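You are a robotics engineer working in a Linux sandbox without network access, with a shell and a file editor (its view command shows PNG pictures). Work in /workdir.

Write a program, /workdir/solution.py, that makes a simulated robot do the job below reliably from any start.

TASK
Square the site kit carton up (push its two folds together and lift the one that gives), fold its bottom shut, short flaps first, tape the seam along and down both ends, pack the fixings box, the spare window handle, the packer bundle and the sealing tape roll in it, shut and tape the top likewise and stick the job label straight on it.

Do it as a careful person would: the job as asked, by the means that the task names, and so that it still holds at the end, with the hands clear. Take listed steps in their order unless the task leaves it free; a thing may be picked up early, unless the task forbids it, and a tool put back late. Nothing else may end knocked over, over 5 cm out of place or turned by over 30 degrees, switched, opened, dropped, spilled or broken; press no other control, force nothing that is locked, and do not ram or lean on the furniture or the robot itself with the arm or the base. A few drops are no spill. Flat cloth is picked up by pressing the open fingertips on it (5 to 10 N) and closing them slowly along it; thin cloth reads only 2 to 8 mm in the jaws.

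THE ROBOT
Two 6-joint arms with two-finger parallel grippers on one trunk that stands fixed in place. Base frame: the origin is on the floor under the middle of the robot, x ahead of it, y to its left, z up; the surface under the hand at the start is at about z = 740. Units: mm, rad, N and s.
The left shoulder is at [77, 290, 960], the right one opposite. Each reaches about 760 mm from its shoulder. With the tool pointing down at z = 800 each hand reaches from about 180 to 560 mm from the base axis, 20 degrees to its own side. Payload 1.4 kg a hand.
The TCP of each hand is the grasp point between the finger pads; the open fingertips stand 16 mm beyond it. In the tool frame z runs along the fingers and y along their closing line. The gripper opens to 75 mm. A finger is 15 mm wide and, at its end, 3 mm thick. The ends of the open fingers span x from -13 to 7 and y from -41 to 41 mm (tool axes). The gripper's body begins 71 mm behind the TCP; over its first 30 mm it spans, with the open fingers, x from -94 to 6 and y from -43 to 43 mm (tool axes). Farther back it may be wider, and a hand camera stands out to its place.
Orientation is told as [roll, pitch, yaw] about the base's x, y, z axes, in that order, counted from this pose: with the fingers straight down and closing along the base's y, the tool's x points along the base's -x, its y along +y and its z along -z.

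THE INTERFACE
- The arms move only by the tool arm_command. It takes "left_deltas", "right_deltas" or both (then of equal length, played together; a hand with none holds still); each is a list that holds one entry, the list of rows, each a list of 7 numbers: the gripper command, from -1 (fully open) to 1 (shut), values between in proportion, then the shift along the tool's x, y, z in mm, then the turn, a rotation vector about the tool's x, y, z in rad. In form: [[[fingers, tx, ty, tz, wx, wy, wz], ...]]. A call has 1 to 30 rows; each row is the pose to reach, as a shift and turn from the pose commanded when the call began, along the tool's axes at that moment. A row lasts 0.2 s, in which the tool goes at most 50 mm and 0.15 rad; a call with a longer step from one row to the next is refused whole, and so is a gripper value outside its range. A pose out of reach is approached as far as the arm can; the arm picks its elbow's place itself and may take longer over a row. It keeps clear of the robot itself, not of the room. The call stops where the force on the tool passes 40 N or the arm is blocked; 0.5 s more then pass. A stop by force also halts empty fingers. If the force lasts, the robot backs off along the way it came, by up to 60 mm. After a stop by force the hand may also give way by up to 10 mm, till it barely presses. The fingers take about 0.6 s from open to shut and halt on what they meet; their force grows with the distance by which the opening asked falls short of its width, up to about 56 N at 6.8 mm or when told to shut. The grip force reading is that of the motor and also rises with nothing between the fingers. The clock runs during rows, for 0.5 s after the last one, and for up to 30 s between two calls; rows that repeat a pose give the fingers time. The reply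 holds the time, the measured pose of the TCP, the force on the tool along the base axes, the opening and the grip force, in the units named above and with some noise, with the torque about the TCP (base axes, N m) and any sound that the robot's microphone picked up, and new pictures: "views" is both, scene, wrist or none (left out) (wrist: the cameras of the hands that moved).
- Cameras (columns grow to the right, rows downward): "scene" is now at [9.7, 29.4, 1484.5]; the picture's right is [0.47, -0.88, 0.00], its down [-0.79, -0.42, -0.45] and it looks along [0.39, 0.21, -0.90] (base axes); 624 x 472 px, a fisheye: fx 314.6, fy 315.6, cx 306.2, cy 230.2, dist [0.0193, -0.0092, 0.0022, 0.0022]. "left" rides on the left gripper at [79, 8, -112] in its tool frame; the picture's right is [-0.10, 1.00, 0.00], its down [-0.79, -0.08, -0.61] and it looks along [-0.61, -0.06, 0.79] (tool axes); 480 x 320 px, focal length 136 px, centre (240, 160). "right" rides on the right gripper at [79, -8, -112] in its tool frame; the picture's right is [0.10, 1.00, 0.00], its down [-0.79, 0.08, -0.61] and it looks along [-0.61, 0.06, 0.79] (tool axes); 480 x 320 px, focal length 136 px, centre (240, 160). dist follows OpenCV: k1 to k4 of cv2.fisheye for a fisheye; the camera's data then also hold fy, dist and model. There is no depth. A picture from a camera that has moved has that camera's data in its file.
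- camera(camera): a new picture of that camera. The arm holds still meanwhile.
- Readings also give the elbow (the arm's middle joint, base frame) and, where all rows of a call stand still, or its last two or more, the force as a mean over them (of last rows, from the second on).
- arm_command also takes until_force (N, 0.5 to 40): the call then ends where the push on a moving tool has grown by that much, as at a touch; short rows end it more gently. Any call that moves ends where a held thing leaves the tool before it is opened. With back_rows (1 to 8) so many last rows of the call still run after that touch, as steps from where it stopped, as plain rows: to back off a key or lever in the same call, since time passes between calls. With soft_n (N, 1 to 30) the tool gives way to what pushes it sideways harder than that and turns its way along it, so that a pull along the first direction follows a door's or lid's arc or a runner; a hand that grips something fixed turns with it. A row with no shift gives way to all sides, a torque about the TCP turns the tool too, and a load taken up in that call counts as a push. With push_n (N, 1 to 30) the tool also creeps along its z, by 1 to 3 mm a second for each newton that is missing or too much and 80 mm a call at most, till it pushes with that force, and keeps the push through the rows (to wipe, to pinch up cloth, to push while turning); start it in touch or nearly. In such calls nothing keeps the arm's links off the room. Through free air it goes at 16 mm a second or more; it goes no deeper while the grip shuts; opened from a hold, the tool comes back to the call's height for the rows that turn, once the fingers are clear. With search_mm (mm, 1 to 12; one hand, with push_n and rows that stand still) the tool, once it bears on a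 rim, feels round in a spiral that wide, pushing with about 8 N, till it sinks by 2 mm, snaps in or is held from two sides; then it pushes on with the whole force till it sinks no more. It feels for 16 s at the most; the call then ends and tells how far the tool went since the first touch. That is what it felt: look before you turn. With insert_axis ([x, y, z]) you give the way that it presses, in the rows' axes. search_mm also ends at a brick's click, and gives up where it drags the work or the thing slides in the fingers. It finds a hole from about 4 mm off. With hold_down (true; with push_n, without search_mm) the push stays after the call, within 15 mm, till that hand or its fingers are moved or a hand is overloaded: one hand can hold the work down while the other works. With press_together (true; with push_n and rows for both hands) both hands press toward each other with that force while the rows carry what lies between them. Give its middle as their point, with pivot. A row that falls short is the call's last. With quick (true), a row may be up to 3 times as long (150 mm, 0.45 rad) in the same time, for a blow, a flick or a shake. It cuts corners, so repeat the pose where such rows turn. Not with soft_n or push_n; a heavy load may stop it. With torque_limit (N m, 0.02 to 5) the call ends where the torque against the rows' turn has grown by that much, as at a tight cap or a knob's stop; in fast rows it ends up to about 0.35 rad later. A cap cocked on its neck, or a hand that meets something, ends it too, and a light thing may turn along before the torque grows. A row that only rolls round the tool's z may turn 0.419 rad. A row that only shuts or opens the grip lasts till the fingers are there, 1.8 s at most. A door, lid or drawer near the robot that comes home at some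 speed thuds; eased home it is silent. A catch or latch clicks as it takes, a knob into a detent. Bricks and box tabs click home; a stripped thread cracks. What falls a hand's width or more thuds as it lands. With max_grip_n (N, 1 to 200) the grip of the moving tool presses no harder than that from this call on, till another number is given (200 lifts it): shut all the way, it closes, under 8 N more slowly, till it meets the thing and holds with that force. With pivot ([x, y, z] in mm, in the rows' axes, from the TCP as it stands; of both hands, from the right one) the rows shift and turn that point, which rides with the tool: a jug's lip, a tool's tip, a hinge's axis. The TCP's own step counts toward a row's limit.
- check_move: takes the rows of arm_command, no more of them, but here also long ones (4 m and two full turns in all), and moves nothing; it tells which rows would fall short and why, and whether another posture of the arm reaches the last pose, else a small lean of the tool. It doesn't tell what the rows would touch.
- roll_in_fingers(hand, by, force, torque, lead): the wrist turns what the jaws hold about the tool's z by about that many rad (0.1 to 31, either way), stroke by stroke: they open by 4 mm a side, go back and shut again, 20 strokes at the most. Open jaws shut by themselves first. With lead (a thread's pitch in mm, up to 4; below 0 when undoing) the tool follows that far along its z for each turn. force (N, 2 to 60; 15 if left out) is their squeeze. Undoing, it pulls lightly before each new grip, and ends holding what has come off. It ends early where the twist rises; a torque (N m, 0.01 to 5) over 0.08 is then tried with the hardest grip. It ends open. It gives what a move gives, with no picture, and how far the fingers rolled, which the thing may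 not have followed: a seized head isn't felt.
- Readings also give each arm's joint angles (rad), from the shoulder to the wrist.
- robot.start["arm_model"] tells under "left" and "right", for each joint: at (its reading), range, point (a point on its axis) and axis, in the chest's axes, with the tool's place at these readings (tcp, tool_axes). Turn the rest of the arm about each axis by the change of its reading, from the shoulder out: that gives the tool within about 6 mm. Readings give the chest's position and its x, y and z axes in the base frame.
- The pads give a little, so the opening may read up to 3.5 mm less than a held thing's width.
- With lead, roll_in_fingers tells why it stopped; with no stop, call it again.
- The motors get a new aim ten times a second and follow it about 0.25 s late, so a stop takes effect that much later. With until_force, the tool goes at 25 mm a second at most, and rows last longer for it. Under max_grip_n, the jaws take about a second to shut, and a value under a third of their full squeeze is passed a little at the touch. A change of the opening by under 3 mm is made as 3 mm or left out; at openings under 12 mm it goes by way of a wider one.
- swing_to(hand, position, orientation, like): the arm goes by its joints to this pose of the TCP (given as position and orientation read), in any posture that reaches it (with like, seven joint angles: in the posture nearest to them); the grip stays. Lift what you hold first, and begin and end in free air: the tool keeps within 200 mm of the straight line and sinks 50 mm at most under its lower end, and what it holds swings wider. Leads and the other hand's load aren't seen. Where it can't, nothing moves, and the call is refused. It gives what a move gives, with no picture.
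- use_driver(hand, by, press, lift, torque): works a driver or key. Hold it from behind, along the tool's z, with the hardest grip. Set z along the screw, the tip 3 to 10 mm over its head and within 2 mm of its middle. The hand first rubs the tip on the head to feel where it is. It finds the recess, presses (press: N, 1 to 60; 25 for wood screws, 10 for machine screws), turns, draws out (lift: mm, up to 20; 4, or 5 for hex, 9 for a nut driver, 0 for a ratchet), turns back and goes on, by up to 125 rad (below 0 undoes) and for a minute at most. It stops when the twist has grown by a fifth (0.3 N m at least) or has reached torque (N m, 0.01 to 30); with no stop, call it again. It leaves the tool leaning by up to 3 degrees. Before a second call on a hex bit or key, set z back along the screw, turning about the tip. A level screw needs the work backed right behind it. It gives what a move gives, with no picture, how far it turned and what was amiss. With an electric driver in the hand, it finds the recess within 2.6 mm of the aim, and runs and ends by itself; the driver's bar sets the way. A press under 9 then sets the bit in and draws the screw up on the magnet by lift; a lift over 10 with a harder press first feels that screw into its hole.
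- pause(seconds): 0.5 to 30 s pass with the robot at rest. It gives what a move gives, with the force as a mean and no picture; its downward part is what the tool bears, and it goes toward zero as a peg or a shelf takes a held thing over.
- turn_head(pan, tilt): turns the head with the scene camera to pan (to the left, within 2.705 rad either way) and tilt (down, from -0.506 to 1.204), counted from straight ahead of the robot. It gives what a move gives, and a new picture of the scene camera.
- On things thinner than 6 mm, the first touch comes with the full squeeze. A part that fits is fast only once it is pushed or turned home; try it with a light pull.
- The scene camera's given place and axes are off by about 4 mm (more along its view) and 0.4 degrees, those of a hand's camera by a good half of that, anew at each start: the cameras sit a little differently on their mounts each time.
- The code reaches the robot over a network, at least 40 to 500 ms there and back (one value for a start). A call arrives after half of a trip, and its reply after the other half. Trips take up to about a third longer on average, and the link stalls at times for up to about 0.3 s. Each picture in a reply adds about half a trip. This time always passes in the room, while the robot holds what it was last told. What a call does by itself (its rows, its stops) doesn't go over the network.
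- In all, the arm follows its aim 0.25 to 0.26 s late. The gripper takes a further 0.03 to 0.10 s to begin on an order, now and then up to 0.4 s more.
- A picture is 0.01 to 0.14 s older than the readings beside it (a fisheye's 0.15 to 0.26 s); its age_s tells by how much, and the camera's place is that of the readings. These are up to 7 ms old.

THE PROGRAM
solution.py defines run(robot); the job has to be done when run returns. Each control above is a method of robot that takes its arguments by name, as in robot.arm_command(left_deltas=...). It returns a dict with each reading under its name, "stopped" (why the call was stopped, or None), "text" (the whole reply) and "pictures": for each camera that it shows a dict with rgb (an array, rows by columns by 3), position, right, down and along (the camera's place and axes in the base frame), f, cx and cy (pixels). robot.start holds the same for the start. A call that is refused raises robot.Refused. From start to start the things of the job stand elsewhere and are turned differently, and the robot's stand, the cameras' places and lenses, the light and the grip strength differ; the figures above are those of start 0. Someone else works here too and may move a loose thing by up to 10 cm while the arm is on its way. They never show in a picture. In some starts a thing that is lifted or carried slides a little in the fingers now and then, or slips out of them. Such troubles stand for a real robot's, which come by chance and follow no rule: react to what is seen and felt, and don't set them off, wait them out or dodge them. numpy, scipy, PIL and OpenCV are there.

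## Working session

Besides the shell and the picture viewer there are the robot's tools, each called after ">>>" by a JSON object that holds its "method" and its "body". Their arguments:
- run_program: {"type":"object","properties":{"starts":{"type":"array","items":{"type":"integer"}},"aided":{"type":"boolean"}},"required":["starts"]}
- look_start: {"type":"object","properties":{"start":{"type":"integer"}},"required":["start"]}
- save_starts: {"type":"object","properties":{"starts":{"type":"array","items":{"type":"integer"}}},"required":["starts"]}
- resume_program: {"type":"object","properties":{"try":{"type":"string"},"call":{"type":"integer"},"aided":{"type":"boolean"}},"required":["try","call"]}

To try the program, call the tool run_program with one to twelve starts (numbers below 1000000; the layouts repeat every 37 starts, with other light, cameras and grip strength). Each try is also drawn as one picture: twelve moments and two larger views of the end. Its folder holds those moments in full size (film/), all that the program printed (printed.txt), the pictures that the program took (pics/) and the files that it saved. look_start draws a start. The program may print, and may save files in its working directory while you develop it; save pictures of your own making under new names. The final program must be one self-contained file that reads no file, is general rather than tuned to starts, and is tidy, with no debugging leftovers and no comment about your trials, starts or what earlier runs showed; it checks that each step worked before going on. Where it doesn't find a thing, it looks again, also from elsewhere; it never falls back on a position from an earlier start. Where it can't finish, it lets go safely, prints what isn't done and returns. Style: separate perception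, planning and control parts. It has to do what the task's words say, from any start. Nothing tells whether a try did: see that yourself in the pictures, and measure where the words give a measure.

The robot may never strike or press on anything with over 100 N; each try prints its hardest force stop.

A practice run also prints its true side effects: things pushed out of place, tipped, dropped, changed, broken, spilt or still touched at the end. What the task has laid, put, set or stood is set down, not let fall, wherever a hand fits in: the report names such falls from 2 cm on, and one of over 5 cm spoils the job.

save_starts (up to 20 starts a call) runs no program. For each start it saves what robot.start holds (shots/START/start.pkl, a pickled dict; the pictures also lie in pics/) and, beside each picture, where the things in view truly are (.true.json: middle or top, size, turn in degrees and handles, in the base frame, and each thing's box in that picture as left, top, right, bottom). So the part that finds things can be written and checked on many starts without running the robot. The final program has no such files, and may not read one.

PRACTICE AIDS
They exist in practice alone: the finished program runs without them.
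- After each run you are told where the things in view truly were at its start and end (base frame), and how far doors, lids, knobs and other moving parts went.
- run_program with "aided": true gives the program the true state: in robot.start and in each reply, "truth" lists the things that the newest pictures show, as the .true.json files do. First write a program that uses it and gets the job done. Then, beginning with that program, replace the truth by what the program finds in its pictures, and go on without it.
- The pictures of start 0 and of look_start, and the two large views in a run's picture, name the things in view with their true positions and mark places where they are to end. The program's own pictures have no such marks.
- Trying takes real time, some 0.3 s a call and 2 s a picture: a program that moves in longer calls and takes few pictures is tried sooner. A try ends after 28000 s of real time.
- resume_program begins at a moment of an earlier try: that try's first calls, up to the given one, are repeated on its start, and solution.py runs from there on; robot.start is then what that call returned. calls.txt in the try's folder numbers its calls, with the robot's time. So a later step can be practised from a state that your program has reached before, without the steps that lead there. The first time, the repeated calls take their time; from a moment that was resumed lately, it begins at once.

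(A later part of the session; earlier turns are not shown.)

```bash
cd /workdir && cat prog/65_skills.py
```

```text
class Skills:
    """The motions that touch things. Each begins with the hands at its first aims, in free air."""

    def __init__(self, arms):
        self.arms = arms

    def miss(self, paths):
        """How far the worse hand is from the end of its path."""
        return max(np.linalg.norm(self.arms.reached(hand, path[-1]) - path[-1].point)
                   for hand, path in paths.items())

    def follow(self, paths, step=6.0, stay=0):
        self.arms.move(step, 0.06, stay, **paths)
        note('follow',{h:(self.arms.reached(h,p[-1])-p[-1].point).round().tolist() for h,p in paths.items()})
        return self.miss(paths)

    def holds(self, hand):
        return self.arms.asked[hand] == 0 and self.arms.opening(hand) > 9

    def grip(self, hand, thing, grasp):
        arms, grip, pose = self.arms, GRIPS[thing.kind], compose(thing.frame, grasp)
        for height in (50, 43, 36, 22, 10):
            arms.settle(hand, Aim(above(pose, height)), 1, 0.0, step=8)
        arms.settle(hand, Aim(pose), 2)
        arms.fingers(grip.force, **{hand: 0.0})
        note('grip',thing.kind.name,arms.opening(hand),arms.pose(hand).p-pose.p)
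        expect(self.holds(hand) and arms.opening(hand) < grip.width + 12 + 10 * lean_of(grasp),
               f"the {thing.kind.name} is not in the jaws")
        middle = seen_from(grasp, Pose(np.array([15.0 * (thing.kind is GUN), 0, 15]), np.eye(3))).p
        arms.load[hand] = Load(grip.weight, middle, carried(thing, grasp))

    def lift(self, hand, height):
        pose = self.arms.pose(hand)
        self.arms.move(6.0, stay=1, **{hand: [Aim(raised(pose, 15))]})
        self.arms.move(12.0, stay=1, **{hand: [Aim(above(pose, height))]})

    def slide(self, hand, thing, grasp, spot):
        """Moves a gripped thing along the bench, which bears half of its weight."""
        arms = self.arms
        arms.load[hand] = arms.load[hand]._replace(weight=arms.load[hand].weight / 2)
        path = [Aim(compose(pose_of(between(thing.spot, spot, share)), grasp)) for share in np.linspace(0, 1, 9)]
        self.follow({hand: path}, 8, 1)
        arms.settle(hand, path[-1], 6, 4.0, UP)
        arms.load[hand] = NOTHING
        arms.trim[hand] = np.zeros(3)
        arms.move(4.0, stay=1, **{hand: [Aim(arms.pose(hand))]})
        arms.fingers(**{hand: jaws_for(thing.kind, grasp)})
        arms.move(10.0, **{hand: [Aim(above(arms.pose(hand), HOVER))]})

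    def lower(self, hand, pose, height):
        """Lowers a held thing to a pose and hands its weight over. Gives how far it stays above."""
        arms, load = self.arms, self.arms.load[hand]
        arms.settle(hand, Aim(above(pose, height)), 3)
        arms.trim[hand][2] = 0.0
        arms.settle(hand, Aim(raised(pose, 12)), 2, step=10, against=UP)
        arms.load[hand] = load._replace(weight=0.0)
        for down in (1, 3, 6):
            over = arms.settle(hand, Aim(pose, -down * UP), 1, step=4)[2] - pose.p[2]
            if over < 3:
                break
        arms.load[hand] = load
        return over

    def set_down(self, hand, pose, height, aside=(0, 0, 0)):
        """From a height above the pose, and a step aside each time that something is in the way."""
        arms = self.arms
        for n, leeway in enumerate((14, 14, 44)):
            place = Pose(pose.p + n * np.array(aside), pose.R)
            if self.lower(hand, place, height) < leeway:
                break
            note('caught',arms.pose(hand).p-pose.p)
        else:
            arms.move(10.0, **{hand: [Aim(above(place, height))]})
            raise Trouble(f"what the {hand} hand holds does not go down")
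        note('set',arms.opening(hand),arms.pose(hand).p-pose.p)
        arms.fingers(**{hand: arms.opening(hand) + (8 if height > HOVER else 18)})
        arms.load[hand] = NOTHING
        arms.move(10.0, **{hand: [Aim(above(place, height))]})

    def drag(self, drag):
        def paths(spots, up=0.0, down=0.0):
            return {press.hand: [pressing_on(press, spot, up, down) for spot in spots] for press in drag.presses}

        start, down = drag.thing.spot, 7.0 if is_flat(drag.thing) else 4.0
        self.follow(paths([start], 6))
        self.follow(paths([start], 0, down), stay=1)
        self.follow(paths([between(start, drag.spot, share) for share in np.linspace(0, 1, 9)], 0, down), 8)
        for _ in range(2):
            for hand, (aim,) in paths([drag.spot]).items():
                self.arms.trim[hand] += np.clip(aim.point - self.arms.reached(hand, aim), -15, 15) * (1, 1, 0)
            self.follow(paths([drag.spot], 0, down), stay=1)
        self.arms.trim = {hand: np.zeros(3) for hand in SIDE}
        self.follow(paths([drag.spot], 0, down))
        self.follow(paths([drag.spot], 40), 10)

    def push_folds_together(self, frame):
        """Gives the places, in the flat carton's frame, where the fingertips meet its folds."""
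        def tips():
            return {hand: seen_from(frame, Pose(self.arms.tip(hand), frame.R)).p for hand in SIDE}

        def at(places, out, push, down):
            return {hand: [at_fold(hand, frame, places[hand] - SIDE[hand] * out * X, push, down)] for hand in SIDE}

        self.follow(at({hand: fold + 2 * UP for hand, fold in FLAT_FOLDS.items()}, 18, 0, 3), 8)
        self.follow(at({hand: FLAT_FOLDS[hand] + tip * UP for hand, tip in tips().items()}, -10, 3, 3), 4)
        met = tips()
        note('folds',met)
        expect(abs(met["right"][0] - met["left"][0] - LENGTH - WIDTH - 8) < 22, "the fingertips miss the folds")
        self.follow({hand: [opening_up(hand, frame, met[hand], 0)] for hand in SIDE}, 5)
        return tips()

    def open_up(self, lying):
        """Lifts the fold that gives, and takes it past square because the card springs back.
        Till its new creases give way the carton rises like a plank, and is pushed harder."""
        def through(first, last, harder=0.0):
            self.follow(both(lambda hand, angle: opening_up(hand, frame, starts[hand], angle, harder),
                             np.linspace(first, last, 2 + int(abs(last - first) / 5))), stay=2 * (last < 70))

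        def flat():
            note('span',np.linalg.norm(self.arms.tip("right") - self.arms.tip("left")))
            return np.linalg.norm(self.arms.tip("right") - self.arms.tip("left")) > LENGTH + WIDTH - 22

        frame, angle = lying.frame, lying.angles[0]
        starts = FLAT_FOLDS
        if is_flat(lying):
            starts = self.push_folds_together(frame)
            through(0, 60)
            angle = 60
            for harder in (3, 7, 11, 15, 19):
                if not flat():
                    break
                through(68, 68, harder)
            if flat():
                through(60, 0)
                raise Trouble("the carton stays flat")
        through(angle, 100)
        through(100, 143)
        self.arms.wait(8)
        back = [opening_up("right", frame, starts["right"], angle) for angle in (130, 110, 100)]
        self.follow({"right": back[:2] + [Aim(raised(back[2].pose, 55))]}, 10)

    def reach_flap(self, hand, before, at):
        for aim in (before, at):
            self.arms.settle(hand, Aim(aim.pose), 3)

    def pinch_flap(self, hand):
        self.arms.fingers(25.0, **{hand: 0.0})
        note('pinch',self.arms.opening(hand))
        expect(1 < self.arms.opening(hand) < 15, "the flap is not in the jaws")

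    def crease(self, crease, carton, start):
        def path(angles, down):
            return {crease.hand: [creasing(crease, carton, angle, 0, down) for angle in angles]}

        self.reach_flap(crease.hand, creasing(crease, carton, start, 50), creasing(crease, carton, start))
        self.pinch_flap(crease.hand)
        self.follow(path([start], 6), 4, 1)
        self.follow(path(np.linspace(start, CREASED, 9), 6), 4, 5)
        self.follow(path(np.linspace(CREASED, CREASE_REST, 5), 4), 5)
        self.follow(path([CREASE_REST], 0), 5)
        self.arms.fingers(**{crease.hand: 40.0})
        self.follow({crease.hand: [creasing(crease, carton, CREASE_REST, 60)]}, 8)

    def move_by_the_flap(self, hold):
        """Slanted jaws would break the flap's crease, so they first lift it into line with them."""
        def path(first, last, count):
            return {"left": [by_the_flap(hold, share, 0, CARTON_WEIGHT * np.clip(min(10 * share - 2, 8 - 10 * share), 0, 1))
                             for share in np.linspace(first, last, count)]}

        arms, in_line = self.arms, 0.0
        self.reach_flap("left", by_the_flap(hold, 0, 50), by_the_flap(hold, 0))
        for lifted in range(7, hold.slant - 8, 7):
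            arms.fingers(25.0, left=10 + 0.7 * (hold.slant + 7 - lifted))
            arms.trim["left"][2] = max(arms.trim["left"][2], 6)
            in_line = np.interp(lifted, 90 - np.array(TIPPED[1]), TIPPED[0])
            arms.settle("left", by_the_flap(hold, in_line), 3, 5.0)
            note('cage',lifted,arms.opening('left'),arms.pose('left').p-by_the_flap(hold,in_line).pose.p)
        self.pinch_flap("left")
        arms.trim["left"] /= 2
        self.follow(path(in_line, 1, 21), 8, 2)
        self.arms.fingers(left=40.0)
        self.follow({"left": [by_the_flap(hold, 1, 60)]}, 8)

    def shift(self, hold):
        """Takes the carton between the fingertips and sets it down where the hold ends."""
        def spread():
            return np.linalg.norm(self.arms.tip("left") - self.arms.tip("right")) - 2 * hold.half

        self.follow(both(lambda hand, force: swinging(hand, hold, 0, force), (0, SQUEEZE)), 5, 1)
        for first, last in ((0, 0.3), (0.3, 0.7), (0.7, 1)):
            note('spread',spread())
            expect(abs(spread()) < 25, "the carton is not between the fingertips")
            self.follow(both(lambda hand, share: swinging(hand, hold, share, SQUEEZE),
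                             np.linspace(first, last, 7)), 8, 2 * (last > 0.5))
        self.follow({hand: [swinging(hand, hold, 1), beside(hand, hold, True)] for hand in SIDE})

    def bend_flaps(self, on_flap, carton, angles, seconds):
        """Takes a pair of flaps through some angles, each hand pushing square on its flap and as
        hard as that needs, and keeps them so while the creases set. Tells whether they went all the way."""
        def reached(hand, angle):
            tip = self.arms.reached(hand, on_flap(hand, carton, angle))
            return min(angle + np.arange(-30, 16),
                       key=lambda tried: np.linalg.norm(on_flap(hand, carton, tried).point - tip))

        pushes, bent, back = dict.fromkeys(SIDE, 2.5), dict.fromkeys(SIDE, angles[0]), []
        for angle in angles:
            for _ in range(6):
                self.follow({hand: [on_flap(hand, carton, angle)._replace(
                    force=on_flap(hand, carton, min(bent[hand], angle), pushes[hand]).force)] for hand in SIDE}, 4, 1)
                for hand in SIDE:
                    bent[hand] = reached(hand, angle)
                    pushes[hand] = np.clip(pushes[hand] + np.clip((angle - bent[hand]) / 7, -1.5, 1.5), 1.5, 10)
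                note('bend',angle,np.array(list(pushes.values())),np.array([angle-bent[h] for h in SIDE]))
                if angle - min(bent.values()) < 6:
                    break
            back.insert(0, angle - 10)
            astray = self.miss(both(lambda hand, angle: on_flap(hand, carton, angle), [angle])) > 24
            if astray:
                break
        else:
            self.arms.wait(seconds)
        self.follow(both(lambda hand, angle: on_flap(hand, carton, angle, gap=18),
                         [angle for angle in back if angle > 0.25 * back[0]] or [0]), 8)
        return not astray

    def hold_shut(self, carton, hold):
        self.follow({"left": [hold(carton, 20, 4), hold(carton, 0, 18)]}, stay=1)
        return self.arms.reached("left", hold(carton))[2] - hold(carton).point[2]

    def peel_label(self, pinch, frame):
        for back in (35, 0):
            self.arms.settle(pinch.hand, pinching(pinch, frame, *LABEL_PEEL[0], back=back), 3)
        self.arms.fingers(**{pinch.hand: 0.0})
        self.follow({pinch.hand: [pinching(pinch, frame, *way) for way in LABEL_PEEL]}, 4)

    def press_label(self, hand, carton, label, x):
        """From above and in one spot, because wiping would drag the carton."""
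        self.follow({hand: [on_label(hand, carton, label, x, 22)]}, 10, 1)
        self.follow({hand: [on_label(hand, carton, label, x, 0, 6)]}, stay=2)

    def let_label_go(self, pinch, target):
        self.arms.fingers(**{pinch.hand: 8.0})
        self.follow({pinch.hand: [pinching(pinch, target, *LABEL_LAY[-1], back=55)]}, 3)


class Taping:
    """Runs the gun's roller over a carton. Where its faces are is felt with the gun itself."""

    END, TOP = TO_END + ROLLER_RADIUS, CARD + ROLLER_RADIUS  # where the roller's middle runs
    PRESS = 7.0
    YIELD = 1.25  # how far the roller reads to be past a wall, in mm for each newton of the push

    def __init__(self, arms, carton):
        self.arms, self.carton = arms, carton
        self.error = np.zeros(3)

    def aim(self, x, y, z, slope, force=NO_FORCE):
        return with_roller(self.carton, self.error + (x, y, self.TOP + z), slope, force)

    def go(self, x, z, slope, force=NO_FORCE, y=0.0, tries=1):
        aim = self.aim(x, y, z, slope, force)
        here = self.arms.settle("right", aim, tries, 2.0 if tries > 1 else 0.0)
        miss = (here - aim.point) @ rim(self.carton).R
        note('tape',np.array([x,y,z,slope]),force,'miss',rim(self.carton).R.T@(here-aim.point),'F',rim(self.carton).R.T@self.arms.felt('right',here),self.arms.reply.get('heard') or '')
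        return miss

    def feel(self, x, z, slope, way, y=0.0, gap=20.0):
        """Finds the face that the roller should meet at a place, coming along a way."""
        start, R = np.array([x, y, z]) - gap * way, rim(self.carton).R
        self.go(start[0], start[2], slope, y=start[1], tries=3)
        met = self.arms.feel("right", self.aim(*start, slope), R @ way, gap + 25)
        error = (met - self.aim(x, y, z, slope).point) @ R @ way
        note('felt',way,error)
        self.error += error * way

    def lean(self, x, z, slope, way, forces):
        for force in forces:
            self.go(x, z, slope, force * way)

    def find_carton(self, boxes):
        slope, side = slope_at_side(self.carton), -TO_SIDE - ROLLER[2]
        self.arms.travel("right", (self.aim(80, side - 30, 20, slope) if slope else self.aim(85, 0, 45, 85)).pose, boxes)
        if slope:
            self.feel(80, -40, slope, Y, side, 25)
            self.error -= 2 * Y
            self.go(80, -40, slope, y=side - 20)
            self.go(80, 30, slope, y=side - 20)
        self.feel(85, 0, 85, -UP)
        self.go(85, 15, 85)
        self.go(self.END + 25, 15, 85)
        self.feel(self.END, -60, 88, -X, gap=25)

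    def up_the_far_end(self):
        for press in (self.PRESS, self.PRESS + 2):
            self.arms.heard = ""
            self.lean(self.END, -60, 88, -X, (2, 4.5, press))
            for z in (-50, -40, -32, -25, -20):
                miss = self.go(self.END, z, 88, -press * X)
            self.error[0] += miss[0] + self.YIELD * press
            self.lean(self.END, -20, 88, -X, (3, 0))
            if "rip" in self.arms.heard:
                break
            self.go(self.END + 12, -60, 88, tries=2)
        else:
            raise Trouble("the tape does not take hold")

    def over_the_far_edge(self):
        """The roller has to bear close to the edge, and starts again farther in if it runs off."""
        def bears(x, press):
            ahead, _, up = self.go(x, 0, 85, press * np.array([-0.06, 0, -1]))
            return x + ahead < self.END - 13 and up > -8

        self.go(self.END + 4, 4, 86)
        for x in self.END - np.array([22, 27, 33]):
            self.go(x, 4, 85, tries=4)
            if all(bears(x, press) for press in (2, 4, 5.5, self.PRESS)):
                return self.along_the_seam((36, 50))
            self.arms.trim["right"] = np.zeros(3)
            self.go(self.END + 6, 0, 85)
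            self.go(self.END + 6, 14, 85)
        raise Trouble("the roller runs off the carton's edge")

    def along_the_seam(self, distances=(70, 95, 120, 145, 170, 195, 212, 223, 229)):
        for distance in distances:
            self.go(self.END - distance, 0, seam_slope(self.END - distance), -self.PRESS * UP)

    def down_the_near_end(self):
        x, slope = self.END - 229, seam_slope(-self.END)
        self.error[2] += self.arms.reached("right", self.aim(x, 0, 0, slope))[2] - self.aim(x, 0, 0, slope).point[2]
        self.lean(x, 0, slope, -UP, (3, 0))
        self.go(-self.END - 11, 2, slope)
        self.feel(-self.END, -20, slope, X)
        self.lean(-self.END, -21, slope, X, (1.5, 3, 5, self.PRESS))
        for z in (-30, -40, -50, -60):
            self.go(-self.END, z, slope, self.PRESS * X)

    def cut(self):
        """Tilts the blade into the tape."""
        self.arms.heard = ""
        for slope in range(48, 74, 5):
            self.go(-self.END, -60, slope, 5 * X)
            if "snap" in self.arms.heard:
                break
        self.lean(-self.END, -60, slope, X, (2, 0))
        self.go(-self.END - 30, -50, 50)
        self.go(-self.END - 30, -50, 50, y=-70)
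        return "snap" in self.arms.heard
```

```bash
cd /workdir && cat prog/45_moves.py prog/30_things.py
```

```text
# --------------------------------------------------------------------------------------
# Planning: how the hands work on the things
# --------------------------------------------------------------------------------------

NO_FORCE = np.zeros(3)


class Aim(namedtuple("Aim", "pose force at", defaults=[NO_FORCE, None])):
    """A pose of the tool in which it pushes with a force at a point, by default at the TCP."""

    @property
    def point(self):
        return self.pose.p if self.at is None else self.at

    def shifted(self, by):
        return Aim(Pose(self.pose.p + by, self.pose.R), self.force, self.point + by)


def touching(frame, place, along, closing, force=NO_FORCE, contact=FINGERTIP):
    """The aim that brings a point of the tool to a place; all but that point are in the frame."""
    R, at = frame.R @ tool_axes(along, closing), point(frame, *place)
    return Aim(Pose(at - R @ contact, R), frame.R @ force, at)


def both(aim, values):
    """A path for each hand, with one aim for each of the values."""
    return {hand: [aim(hand, value) for value in values] for hand in SIDE}


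# Squaring up: the left fingertips stop the fold that stays, the right ones lift the other.

FLAT_FOLDS = {"left": -LENGTH / 2 * X, "right": (LENGTH / 2 + WIDTH) * X}


def at_fold(hand, frame, place, push=0.0, down=0.0):
    s = SIDE[hand]
    return touching(frame, place, leaning(35 if s > 0 else -12, 6), -X, (s * push, 0, -down))


def before_fold(hand, lying):
    angle = 0 if hand == "left" or is_flat(lying) else lying.angles[0]
    aim = opening_up(hand, lying.frame, FLAT_FOLDS[hand] - 22 * SIDE[hand] * X, angle)
    return Aim(raised(aim.pose, 0 if angle else 50))


def opening_up(hand, frame, start, angle, harder=0.0):
    """The aim when the walls stand at an angle; start is where the fingertips met their fold.
    Against a harder push the left fingertips brace themselves on the bench."""
    def by_angle(*pairs):
        return np.interp(angle, pairs[::2], pairs[1::2])

    wall, normal = np.array([cos(angle), 0, sin(angle)]), np.array([-sin(angle), 0, cos(angle)])
    force = by_angle(0, 1, 55, 4) * normal - by_angle(0, 18, 10, 16, 30, 9, 60, 6, 105, 5, 145, 2) * wall
    if hand == "right":
        return touching(frame, start + WIDTH * (wall - X),
                        leaning(by_angle(30, -12, 100, 25), by_angle(30, 6, 100, 24)), -X,
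                        force - harder * unit(LENGTH * X + WIDTH * wall),
                        FINGERTIP + by_angle(20, 0, 70, 20) * np.array([0, 0.42, -1]))
    return touching(frame, start + max(angle - 100, 0) * np.array([-4, 0, 2.5]),
                    leaning(by_angle(40, 35, 90, 50), 7), -X,
                    (harder / 3 - force[0], 0, -4 - harder) if angle <= 100 else NO_FORCE)


# Moving the open carton, which a squeeze would skew: the left hand pinches a long bottom flap,
# turned in the flap's plane. A lying carton is tipped over its far edge, which stays on the bench
# but for the middle of the way. A hand that can't come level with the flap starts at a slant.

FlapHold = namedtuple("FlapHold", "carton spot side turn slant")
TIPPED = (0, 0.25, 0.75, 1), (90, 60, 22, 0)  # degrees still to go, at some shares of the way


def by_the_flap(hold, share, back=0.0, weight=0.0):
    """The aim at a share of the way from where the carton lies or stands to standing at the spot."""
    start, lying = hold.carton.spot, hold.carton.kind is LYING
    if lying:
        start = Spot(*point(hold.carton.frame, WIDTH * cos(hold.carton.angles[0]), TO_FLAP_EDGES + TO_SIDE, 0)[:2],
                     start.yaw)
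    tipped = np.interp(share, *TIPPED) * lying
    level = pose_of(between(start, hold.spot, np.interp(share, (0.32, 0.68), (0, 1))),
                    TABLE + np.interp(share, (0.25, 0.35, 0.65, 0.75), (0, 25, 25, 0)))
    middle = Pose(point(level, *about_x(tipped) @ (0, TO_SIDE, TO_FLAP_EDGES) - TO_SIDE * Y), level.R @ about_x(tipped))
    slanted = level.R @ about_x(min(tipped, 90 - hold.slant))
    pinched = point(middle, 0, hold.side * (WIDTH + CARD) / 2, HEIGHT / 2 + FLAP - 20)
    return Aim(Pose(pinched + back * slanted @ UP, slanted @ tool_axes(leaning(hold.turn, 0), Y)),
               weight * UP, middle.p)


# Turning over and carrying: the carton hangs between the two shut grippers' tips and swings
# about them. A pivot is a frame between the tips, with its y axis towards the left hand.

Hold = namedtuple("Hold", "start end half lift sweep pitches", defaults=[0.0, None])
CARTON_WEIGHT, SQUEEZE = 2.0, 8.5
SWEEP = 60.0  # how far the tools pitch along with a carton that swings


def clamping(hand, pivot, half, pitch, squeeze=0.0, bear=0.0):
    s = SIDE[hand]
    return touching(pivot, s * half * Y, (cos(pitch), -0.85 * s, -sin(pitch)), Y, (0, -s * squeeze, bear))


def swinging(hand, hold, share, squeeze=0.0):
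    """The aim at a share of the way from lifting the carton to setting it down."""
    top = hold.end.p[2] + hold.lift
    pivot = blend(hold.start, hold.end, np.interp(share, (0.1, 0.75), (0, 1)))
    pivot.p[2] = np.interp(share, (0, 0.5 if hold.sweep else 0.15, 0.75, 1),
                           (hold.start.p[2], top, top, hold.end.p[2]))
    pitch = hold.pitches[hand] + np.interp(share, (0.1, 0.7), (0, hold.sweep))
    return clamping(hand, pivot, hold.half, pitch, squeeze,
                    np.interp(share, (0, 0.1, 0.9, 1), (0, 1, 1, -1)) * CARTON_WEIGHT / 2 * (squeeze > 0))


def beside(hand, hold, at_end=False):
    """A fingertip's width from the carton, before the hold or after it."""
    return clamping(hand, hold[at_end], hold.half + 28, hold.pitches[hand] + at_end * hold.sweep)


def pivot_in(thing, place, turn=0.0):
    return compose(thing.frame, Pose(np.array(place, float), about_z(turn)))


BALANCE = 12.0  # from the walls' middle towards the open flaps, once the bottom is shut


def tipping_on_end(carton, spot):
    return Hold(pivot_in(carton, (-70, 0, TO_FLAP_EDGES - BALANCE)),
                pivot_in(Thing(ON_END, spot), (-BALANCE, 0, TO_END + 70)),
                TO_SIDE, 41.0, SWEEP)


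def tipping_upright(carton, spot):
    lever = BALANCE + 32
    return Hold(pivot_in(carton, (-lever, 0, TO_END)), pose_of(spot, TABLE + TO_SHUT_FACE + lever),
                TO_SIDE, 68.0, SWEEP)


def carrying(carton, spot, by_ends):
    """The upright carton, which may be packed, is slid."""
    place = (-BALANCE, 0, TO_END + 30) if carton.kind is ON_END else (0, 0, WALL_MIDDLE[carton.kind] + 25)
    turn = 90 if by_ends else 0
    return Hold(pivot_in(carton, place, turn), pivot_in(carton.moved(spot), place, turn),
                TO_END if by_ends else TO_SIDE, 0.0 if carton.kind is UPRIGHT else 10.0)


# Folding the flaps, both of a pair at once so that the pushes cancel out.

OVERBEND = {UPSIDE_DOWN: 150.0, UPRIGHT: 142.0}  # the short flaps spring back by two fifths of this


def on_short_flap(hand, carton, angle, push=0.0, gap=0.0):
    """The open tube stands across, so that the pads' ends can push: they don't slide, which
    would let it skew. Later the left hand has the near flap, the right hand the far one."""
    end, share = -SIDE[hand] * X, min(angle / 135, 1)
    along, face = flap_axes(end, angle)
    place = (LENGTH / 2 * end + (SHORT_HINGE - HEIGHT / 2) * UP + (CARD + 1.5 + gap) * face
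             + (np.interp(angle, (45, 120), (58, 47)) - gap * np.interp(angle, (40, 90), (0, 0.8))) * along)
    if carton.kind is UPSIDE_DOWN:
        tilt = np.interp(angle, (0, 60, 150), (38, 30, 12))
        return touching(rim(carton), place - 28 * Y, leaning(SIDE[hand] * tilt, 5), -X, -push * face)
    if hand == "left":
        return touching(rim(carton), place, leaning(40 - 23 * share, 0), Y, -push * face,
                        (-9, 0, 16))
    return touching(rim(carton), place + 22 * min(2 * share, 1) * Y, leaning(-10 * share, 35 - 11 * share),
                    heading(180 + 45 * share), -push * face)


# A long flap's new crease is stiff and then gives way suddenly, so that the carton would slide
# off between two pushes. Each is first broken by a hand that pinches the flap and bears down.

Crease = namedtuple("Crease", "hand side turn")
CREASED, CREASE_REST, LONG_FLAP_REST = 48.0, 22.0, 53.0


def creasing(crease, carton, angle, back=0.0, down=0.0):
    along, face = flap_axes(crease.side * Y, angle)
    place = crease.side * WIDTH / 2 * Y + CARD / 2 * face + (FLAP - 20 + back) * along
    aim = touching(rim(carton), place, sin(crease.turn) * X - cos(crease.turn) * along,
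                   crease.side * face, contact=np.zeros(3))
    return Aim(aim.pose, -down * UP, rim(carton).p)


def on_long_flap(hand, carton, angle, push=0.0, gap=0.0):
    side = SIDE[hand] * Y
    along, face = flap_axes(side, angle)
    place = WIDTH / 2 * side - 10 * X + (CARD + 1.5 + gap) * face + np.interp(angle, (30, 90), (58, 55)) * along
    return touching(rim(carton), place, leaning(20, -SIDE[hand] * 35), Y, -push * face)


def astride_seam(carton, up=0.0, down=0.0):
    """The left hand's open fingertips, one on each long flap."""
    return touching(rim(carton), (0, 0, CARD + up), leaning(45, 0), Y, -down * UP, (5, 0, 16))


def beside_seam(carton, up=0.0, down=0.0):
    return touching(rim(carton), (0, 52, CARD + up), leaning(10, -50), Y, -down * UP)


# Taping: the gun's roller runs up the far end, along the seam and down the near end.

ROLLER, ROLLER_RADIUS = np.array([141.5, -50.5, 29.0]), 12.0
TAPING_GRASP = Pose(np.array([-55.0, -16.5, 26.0]), tool_axes(leaning(15, 0), -Y))


def with_roller(carton, place, slope, force=NO_FORCE):
    """The roller's middle at a place in the rim's frame, the handle at a slope above the seam."""
    nose = np.array([cos(slope), 0, -sin(slope)])
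    gun = np.array([nose, cross(-Y, nose), -Y]).T
    tool = compose(Pose(np.array(place, float) - gun @ ROLLER, gun), TAPING_GRASP)
    return Aim(compose(rim(carton), tool), rim(carton).R @ force, point(rim(carton), *place))


def seam_slope(x):
    return float(np.interp(x, (-55, 78), (43, 84)))


# Picking things up. For each: its width, where it may be gripped along it, the middle of its
# section there, how far the fingertips stay above its base, how far the jaws may lean, the hardest
# grip that it takes, and its weight.

Grip = namedtuple("Grip", "width xs y z above lean force weight")
GRIPS = {FIXINGS: Grip(50.0, (0, -18, 18, -36, 36), 0.0, 16.0, 7.0, 16.0, 20.0, 1.5),
         HANDLE: Grip(13.0, (18, 36, 52), -7.0, 9.0, 3.0, 24.0, 45.0, 1.5),
         BUNDLE: Grip(29.0, (0, -18, 18, -34, 34), 0.0, 12.0, 7.0, 18.0, 25.0, 0.6),
         ROLL: Grip(54.0, (0,), 0.0, 10.0, 6.0, 0.0, 18.0, 0.4),
         GUN: Grip(23.0, (-62,), -16.5, 29.0, 10.0, 45.0, 200.0, 5.3)}
HOVER = 60.0


def lean_of(pose):
    """The sine of the angle between the jaws' closing line and the level."""
    return abs(pose.R[2, 1])


def jaws_for(kind, grasp):
    return min(GRIPS[kind].width + 22 + 30 * lean_of(grasp), WIDE_OPEN)


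def above(pose, height):
    """Over a pose. Low down, leaning jaws back off so that what lies between them stays clear.
    High up, a tool that points straight down is pitched out to spare the wrist."""
    if height <= HOVER:
        way = UP - pose.R[2, 1] * pose.R[:, 1]
        return Pose(pose.p + height * way / way[2], pose.R)
    pitch = np.interp(height, (HOVER, 150), (0, 16)) if abs(pose.R[2, 0]) < 0.1 else 0
    return Pose(pose.p + height * UP, pose.R @ about_y(-pitch))


@functools.cache
def grasps(kind, loose=False):
    """Poses of the tool in a thing's frame, the most upright and central first. Loose ones
    reach farther, but the thing may shift as the jaws close."""
    grip, found = GRIPS[kind], []
    tilts = (0, -15, 15, -30, 30, -45, 45, -60, 60) if loose else (0, -9, 9, -18, 18, -28, 28, -40, 40)
    leans = np.linspace(-grip.lean, grip.lean, 2 * math.ceil(grip.lean / 12) + 1) if loose else (0,)
    for tilt, lean in sorted(itertools.product(tilts, leans), key=lambda pair: abs(pair[0]) + 3 * abs(pair[1])):
        for x, turn in itertools.product(grip.xs, (0, 180)):
            R = about_x(lean) @ about_y(tilt) @ about_z(turn) @ TOOL_DOWN
            tips = np.array([(edge, side * (grip.width / 2 + 5), 16) for edge in (-13, 7) for side in (-1, 1)])
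            z = grip.above - (tips @ R[2]).min()
            found.append(Pose(np.array([x, grip.y - (z - grip.z) * sin(lean) / cos(lean), z]), R))
    return found


# What lies in the carton has to stay below or between the swings of the short flaps. For each
# thing: places along the carton, the place across it, the height above its floor, and the step
# across that takes it away from what it is likeliest to catch on.

FLOOR = 2 * CARD + 0.5
Berth = namedtuple("Berth", "xs across height aside")
BERTHS = {FIXINGS: Berth((0,), -32, 0, 3), HANDLE: Berth((-25, -16), 22, 0, 5),
          BUNDLE: Berth((40, 46), 46, 0, -3), ROLL: Berth((0, 8, -8), -22, 32, 4)}


def berths(carton, kind):
    """Frames for setting a thing down, tipped so that the gripper leans away from the flap."""
    xs, across, height, _ = BERTHS[kind]
    return [compose(carton.frame, Pose(np.array([x, across, FLOOR + height + GRIPS[kind].width / 2 * sin(lean)]),
                                       about_x(math.copysign(lean, across))))
            for lean in ((0,) if kind is HANDLE else (8, 12, 16)) for x in xs]


# Dragging: shut fingertips press on a thing, pitched away from the shoulder, and slide it.

Press = namedtuple("Press", "hand place pitch roll")


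def pressing_on(press, spot, up=0.0, down=0.0):
    place = point(pose_of(spot), *press.place) + up * UP
    out = heading(bearing(place - shoulder(press.hand)))
    return touching(BASE, place, sin(press.pitch) * out - cos(press.pitch) * UP, press.roll * out, -down * UP)


def press_places(thing, spot):
    """Where hands may press on a thing: both on the lying carton, so that it can be turned."""
    if thing.kind is not LYING:
        grip, top = GRIPS[thing.kind], max(points[:, 2].max() for _, points in thing.kind.build())
        return [{hand: (x, grip.y, top)} for hand in SIDE for x in grip.xs]
    if not is_flat(thing):
        middle = np.mean(folds(thing.angles[0])[1::2], axis=0) + CARD * UP
        return [{hand: middle - SIDE[hand] * half * X for hand in SIDE} for half in (85, 65)]
    yaw, middle = (thing.spot.yaw + spot.yaw) / 2, np.array([WIDTH / 2, 0, 2 * CARD])
    return [{hand: np.clip(middle + SIDE[hand] * half * heading(90 - yaw + skew) - nearer * heading(-yaw),
                           (-95, -105, 0), (245, 105, 9)) for hand in SIDE}
            for half, nearer, skew in ((125, 0, 0), (150, 20, 0), (165, 40, 10), (165, 40, 25), (125, 40, -20))]


# Labelling: one hand pinches the label's free end and lays it, the other presses it on.

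Pinch = namedtuple("Pinch", "hand turn roll place")
LABEL_PEEL = ((0, 0, 10), (0, 16, 10), (7, 46, 10), (7, 96, 10))  # along, up, tilt
LABEL_LAY = ((9, 80, 5), (9, 45, 5), (6, 30, 12), (2, 16, 20), (0, 8, 26))


def label_frame(feeder):
    return pose_of(feeder.spot, TABLE + FEEDER_HEIGHT)


# On either long flap, half way along it, and either way round, in the rim's frame.
LABEL_PLACES = [Pose(np.array([0, y, CARD]), about_z(yaw)) for y in (33, -33) for yaw in (0, 180)]


def pinching(pinch, frame, x, up, tilt, back=0.0):
    """The jaws above and below the free end of a label that would lie in that frame."""
    along = cos(tilt) * heading(pinch.turn) - sin(tilt) * UP
    place = np.array([x - LABEL_LENGTH / 2, -22 * sin(pinch.turn), up]) - back * along
    return touching(frame, place, along, pinch.roll * UP, contact=np.zeros(3))


def on_label(hand, carton, label, x, up=0.0, down=0.0):
    place = rim(carton).R.T @ (point(label, x, 0, up) - rim(carton).p)
    return touching(rim(carton), place, leaning(8, -35 * SIDE[hand]), Y, -down * UP)


# --------------------------------------------------------------------------------------
# Models of the things
# --------------------------------------------------------------------------------------

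Solid = namedtuple("Solid", "colour points")  # convex
Kind = namedtuple("Kind", "name build yaws")  # build(*angles) gives its solids

ANY_WAY, EITHER_END, ROUND, FACING = range(-180, 180, 10), range(-110, 70, 10), (0,), (-6, 0, 6)

LENGTH, WIDTH, HEIGHT, FLAP, CARD = 220.0, 150.0, 96.0, 74.5, 3.5
SHORT_HINGE = 44.0  # above the middle of the walls
FEEDER_HEIGHT = 75.0
LABEL_LENGTH, LABEL_WIDTH = 114.0, 76.0


def prism(colour, outline, low, high):
    return Solid(colour, np.array([(x, y, z) for x, y in outline for z in (low, high)], float))


def cuboid(colour, xs, ys, zs):
    return prism(colour, list(itertools.product(xs, ys)), *zs)


def drum(colour, x, y, radius, zs):
    outline = [(x + radius * cos(a), y + radius * sin(a)) for a in range(0, 360, 20)]
    return prism(colour, outline, *zs)


def rigid(name, yaws, *solids):
    return Kind(name, lambda: solids, yaws)


def folds(angle):
    """The four folds of the lying carton, from the one that stays to the one that gives."""
    rise = WIDTH * np.array([cos(angle), 0.0, sin(angle)])
    stays, below = np.array([-LENGTH / 2, 0, CARD]), np.array([LENGTH / 2, 0, CARD])
    return stays, stays + rise, below, below + rise


def lying_carton(angle):
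    outward = np.array([(-1, 0, -1), (-1, 0, 1), (1, 0, -1), (1, 0, 1)]) * [sin(angle), 0, 1] * CARD
    return [Solid("warm", np.array([fold + (0, end * (HEIGHT / 2 + FLAP), 0)
                                    for fold in folds(angle) + outward for end in (-1, 1)]))]


def flap_axes(end, angle):
    """Along a flap and out of its outer face; the flap stands on the wall that faces `end`."""
    return cos(angle) * UP - sin(angle) * end, cos(angle) * end + sin(angle) * UP


def standing_carton(middle, *angles):
    """Walls with their middle at that height; flaps on the +x, -x, +y and -y wall."""
    solids = [cuboid("warm", (-TO_END, TO_END), (-TO_SIDE, TO_SIDE), (0, middle + HEIGHT / 2))]
    for facing, angle in zip((0, 180, 90, 270), angles):
        end, across = heading(facing), heading(facing + 90)
        out, up, wide = ((LENGTH / 2, SHORT_HINGE, WIDTH / 2 - 2) if facing % 180 == 0
                         else (WIDTH / 2, HEIGHT / 2, LENGTH / 2))
        along, face = flap_axes(end, angle)
        hinge = out * end + (middle + up) * UP
        solids.append(Solid("warm", hinge + (CORNERS + (1, 0, 1))
                            @ np.array([FLAP / 2 * along, wide * across, CARD / 2 * face])))
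    return solids


TO_FLAP_EDGES, TO_SHUT_FACE = HEIGHT / 2 + FLAP + 1.5, HEIGHT / 2 + CARD  # from the walls' middle
TO_END, TO_SIDE = LENGTH / 2 + CARD, WIDTH / 2 + CARD
LYING = Kind("carton", lying_carton, ANY_WAY)
UPSIDE_DOWN = Kind("carton", functools.partial(standing_carton, TO_FLAP_EDGES), EITHER_END)
ON_END = rigid("carton", range(-90, 90, 10),
               cuboid("warm", (-TO_FLAP_EDGES, TO_SHUT_FACE), (-TO_SIDE, TO_SIDE), (0, 2 * TO_END)))
UPRIGHT = Kind("carton", functools.partial(standing_carton, TO_SHUT_FACE), EITHER_END)
WALL_MIDDLE = {UPSIDE_DOWN: TO_FLAP_EDGES, UPRIGHT: TO_SHUT_FACE}
OPEN, SHUT = (0.0,) * 4, (90.0,) * 4

FIXINGS = rigid("fixings box", EITHER_END, cuboid("warm", (-55, 55), (-25, 25), (0, 32)))
HANDLE = rigid("window handle", ANY_WAY,
               cuboid("warm", (-71, -7), (10, 20), (0, 18)),
               cuboid("warm", (-46, -31), (-6, 10), (2, 16)),
               prism("warm", [(-48, -5), (-47, -19), (60, -11), (71, -5), (58, 1)], 0, 18))
BUNDLE = rigid("packer bundle", EITHER_END, cuboid("green", (-50, 50), (-14.5, 14.5), (0, 24)))
ROLL = rigid("sealing tape roll", ROUND, drum("dark", 0, 0, 27, (0, 20)))
CONTENTS = (FIXINGS, HANDLE, BUNDLE, ROLL)
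GUN = rigid("tape gun", ANY_WAY,
            cuboid("red", (-153, -28), (-28, -5), (14, 44)),
            drum("warm", 31.5, 7, 55, (5, 55)),
            drum("dark", 141.5, -50.5, 12, (4, 56)))
FEEDER = rigid("label feeder", ANY_WAY,
               cuboid("dark", (-23, 84), (-59, 59), (0, FEEDER_HEIGHT - 1)),
               cuboid("white", (-LABEL_LENGTH / 2, LABEL_LENGTH / 2),
                      (-LABEL_WIDTH / 2, LABEL_WIDTH / 2), (FEEDER_HEIGHT - 1, FEEDER_HEIGHT)))
LEAFLET = rigid("leaflet", FACING,
                cuboid("white", (-96, 96), (-210, 210), (0, 3)),
                Solid("white", np.array([(x + thick, y, z) for x, z in ((-96, 0), (40, 265))
                                         for y in (-210, 210) for thick in (0, 4)], float)))
BENCH_DEPTH, BENCH_WIDTH = 691.0, 1329.0
BENCH = rigid("bench", FACING, cuboid("bench", (-BENCH_DEPTH / 2, BENCH_DEPTH / 2),
                                   (-BENCH_WIDTH / 2, BENCH_WIDTH / 2), (-0.1, 0)))


class Thing(namedtuple("Thing", "kind spot angles", defaults=[()])):
    """A thing at its place on the bench, with the angles of its folds if it has any."""

    @property
    def frame(self):
        return pose_of(self.spot)

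    def solids(self):
        p, R = self.frame
        return [Solid(colour, p + points @ R.T) for colour, points in self.kind.build(*self.angles)]

    def boxes(self):
        return [block(self.frame, points.min(0), points.max(0))
                for _, points in self.kind.build(*self.angles)]

    def balls(self):
        return np.vstack([fill(box, 25.0) for box in self.boxes()])

    def moved(self, spot):
        return self._replace(spot=spot)


def rim(carton):
    """The frame in the middle of a standing carton, at the height of its long flaps' hinges."""
    return pose_of(carton.spot, TABLE + WALL_MIDDLE[carton.kind] + HEIGHT / 2)


def is_flat(thing):
    return thing.kind is LYING and thing.angles[0] < 12


def is_square(carton):
    return carton.kind is not LYING or carton.angles[0] > 86


def uncreased(carton):
    """The sides whose long flaps still stand straight."""
    return [side for side, angle in zip((1, -1), carton.angles[2:]) if angle < 11]


def refolded(thing):
    """The thing with its folds at other angles that they may have taken."""
    if thing.kind is LYING:
        return [thing._replace(angles=(angle,)) for angle in (2.0, 30.0, 60.0, 90.0)]
    pairs = [*itertools.product((0.0, 25.0, 53.0), repeat=2), SHUT[2:]]
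    return [thing._replace(angles=(*thing.angles[:2], *pair)) for pair in pairs if thing.angles]


def open_walls(carton):
    """The walls of the upright carton with their open flaps, as boxes."""
    top = TO_SHUT_FACE + TO_FLAP_EDGES
    return [block(carton.frame, s * np.array(low), s * np.array(high) + top * UP) for s in (-1, 1)
            for low, high in (((LENGTH / 2, -TO_SIDE, 0), (TO_END, TO_SIDE, 0)),
                              ((-TO_END, WIDTH / 2, 0), (TO_END, TO_SIDE, 0)))]


def overhang(bench, points):
    """How far points lie beyond the bench's green top; below 0 inside it."""
    local = np.abs((points - bench.frame.p) @ bench.frame.R)
    return np.maximum(local[..., 0] - BENCH_DEPTH / 2, local[..., 1] - BENCH_WIDTH / 2)
```

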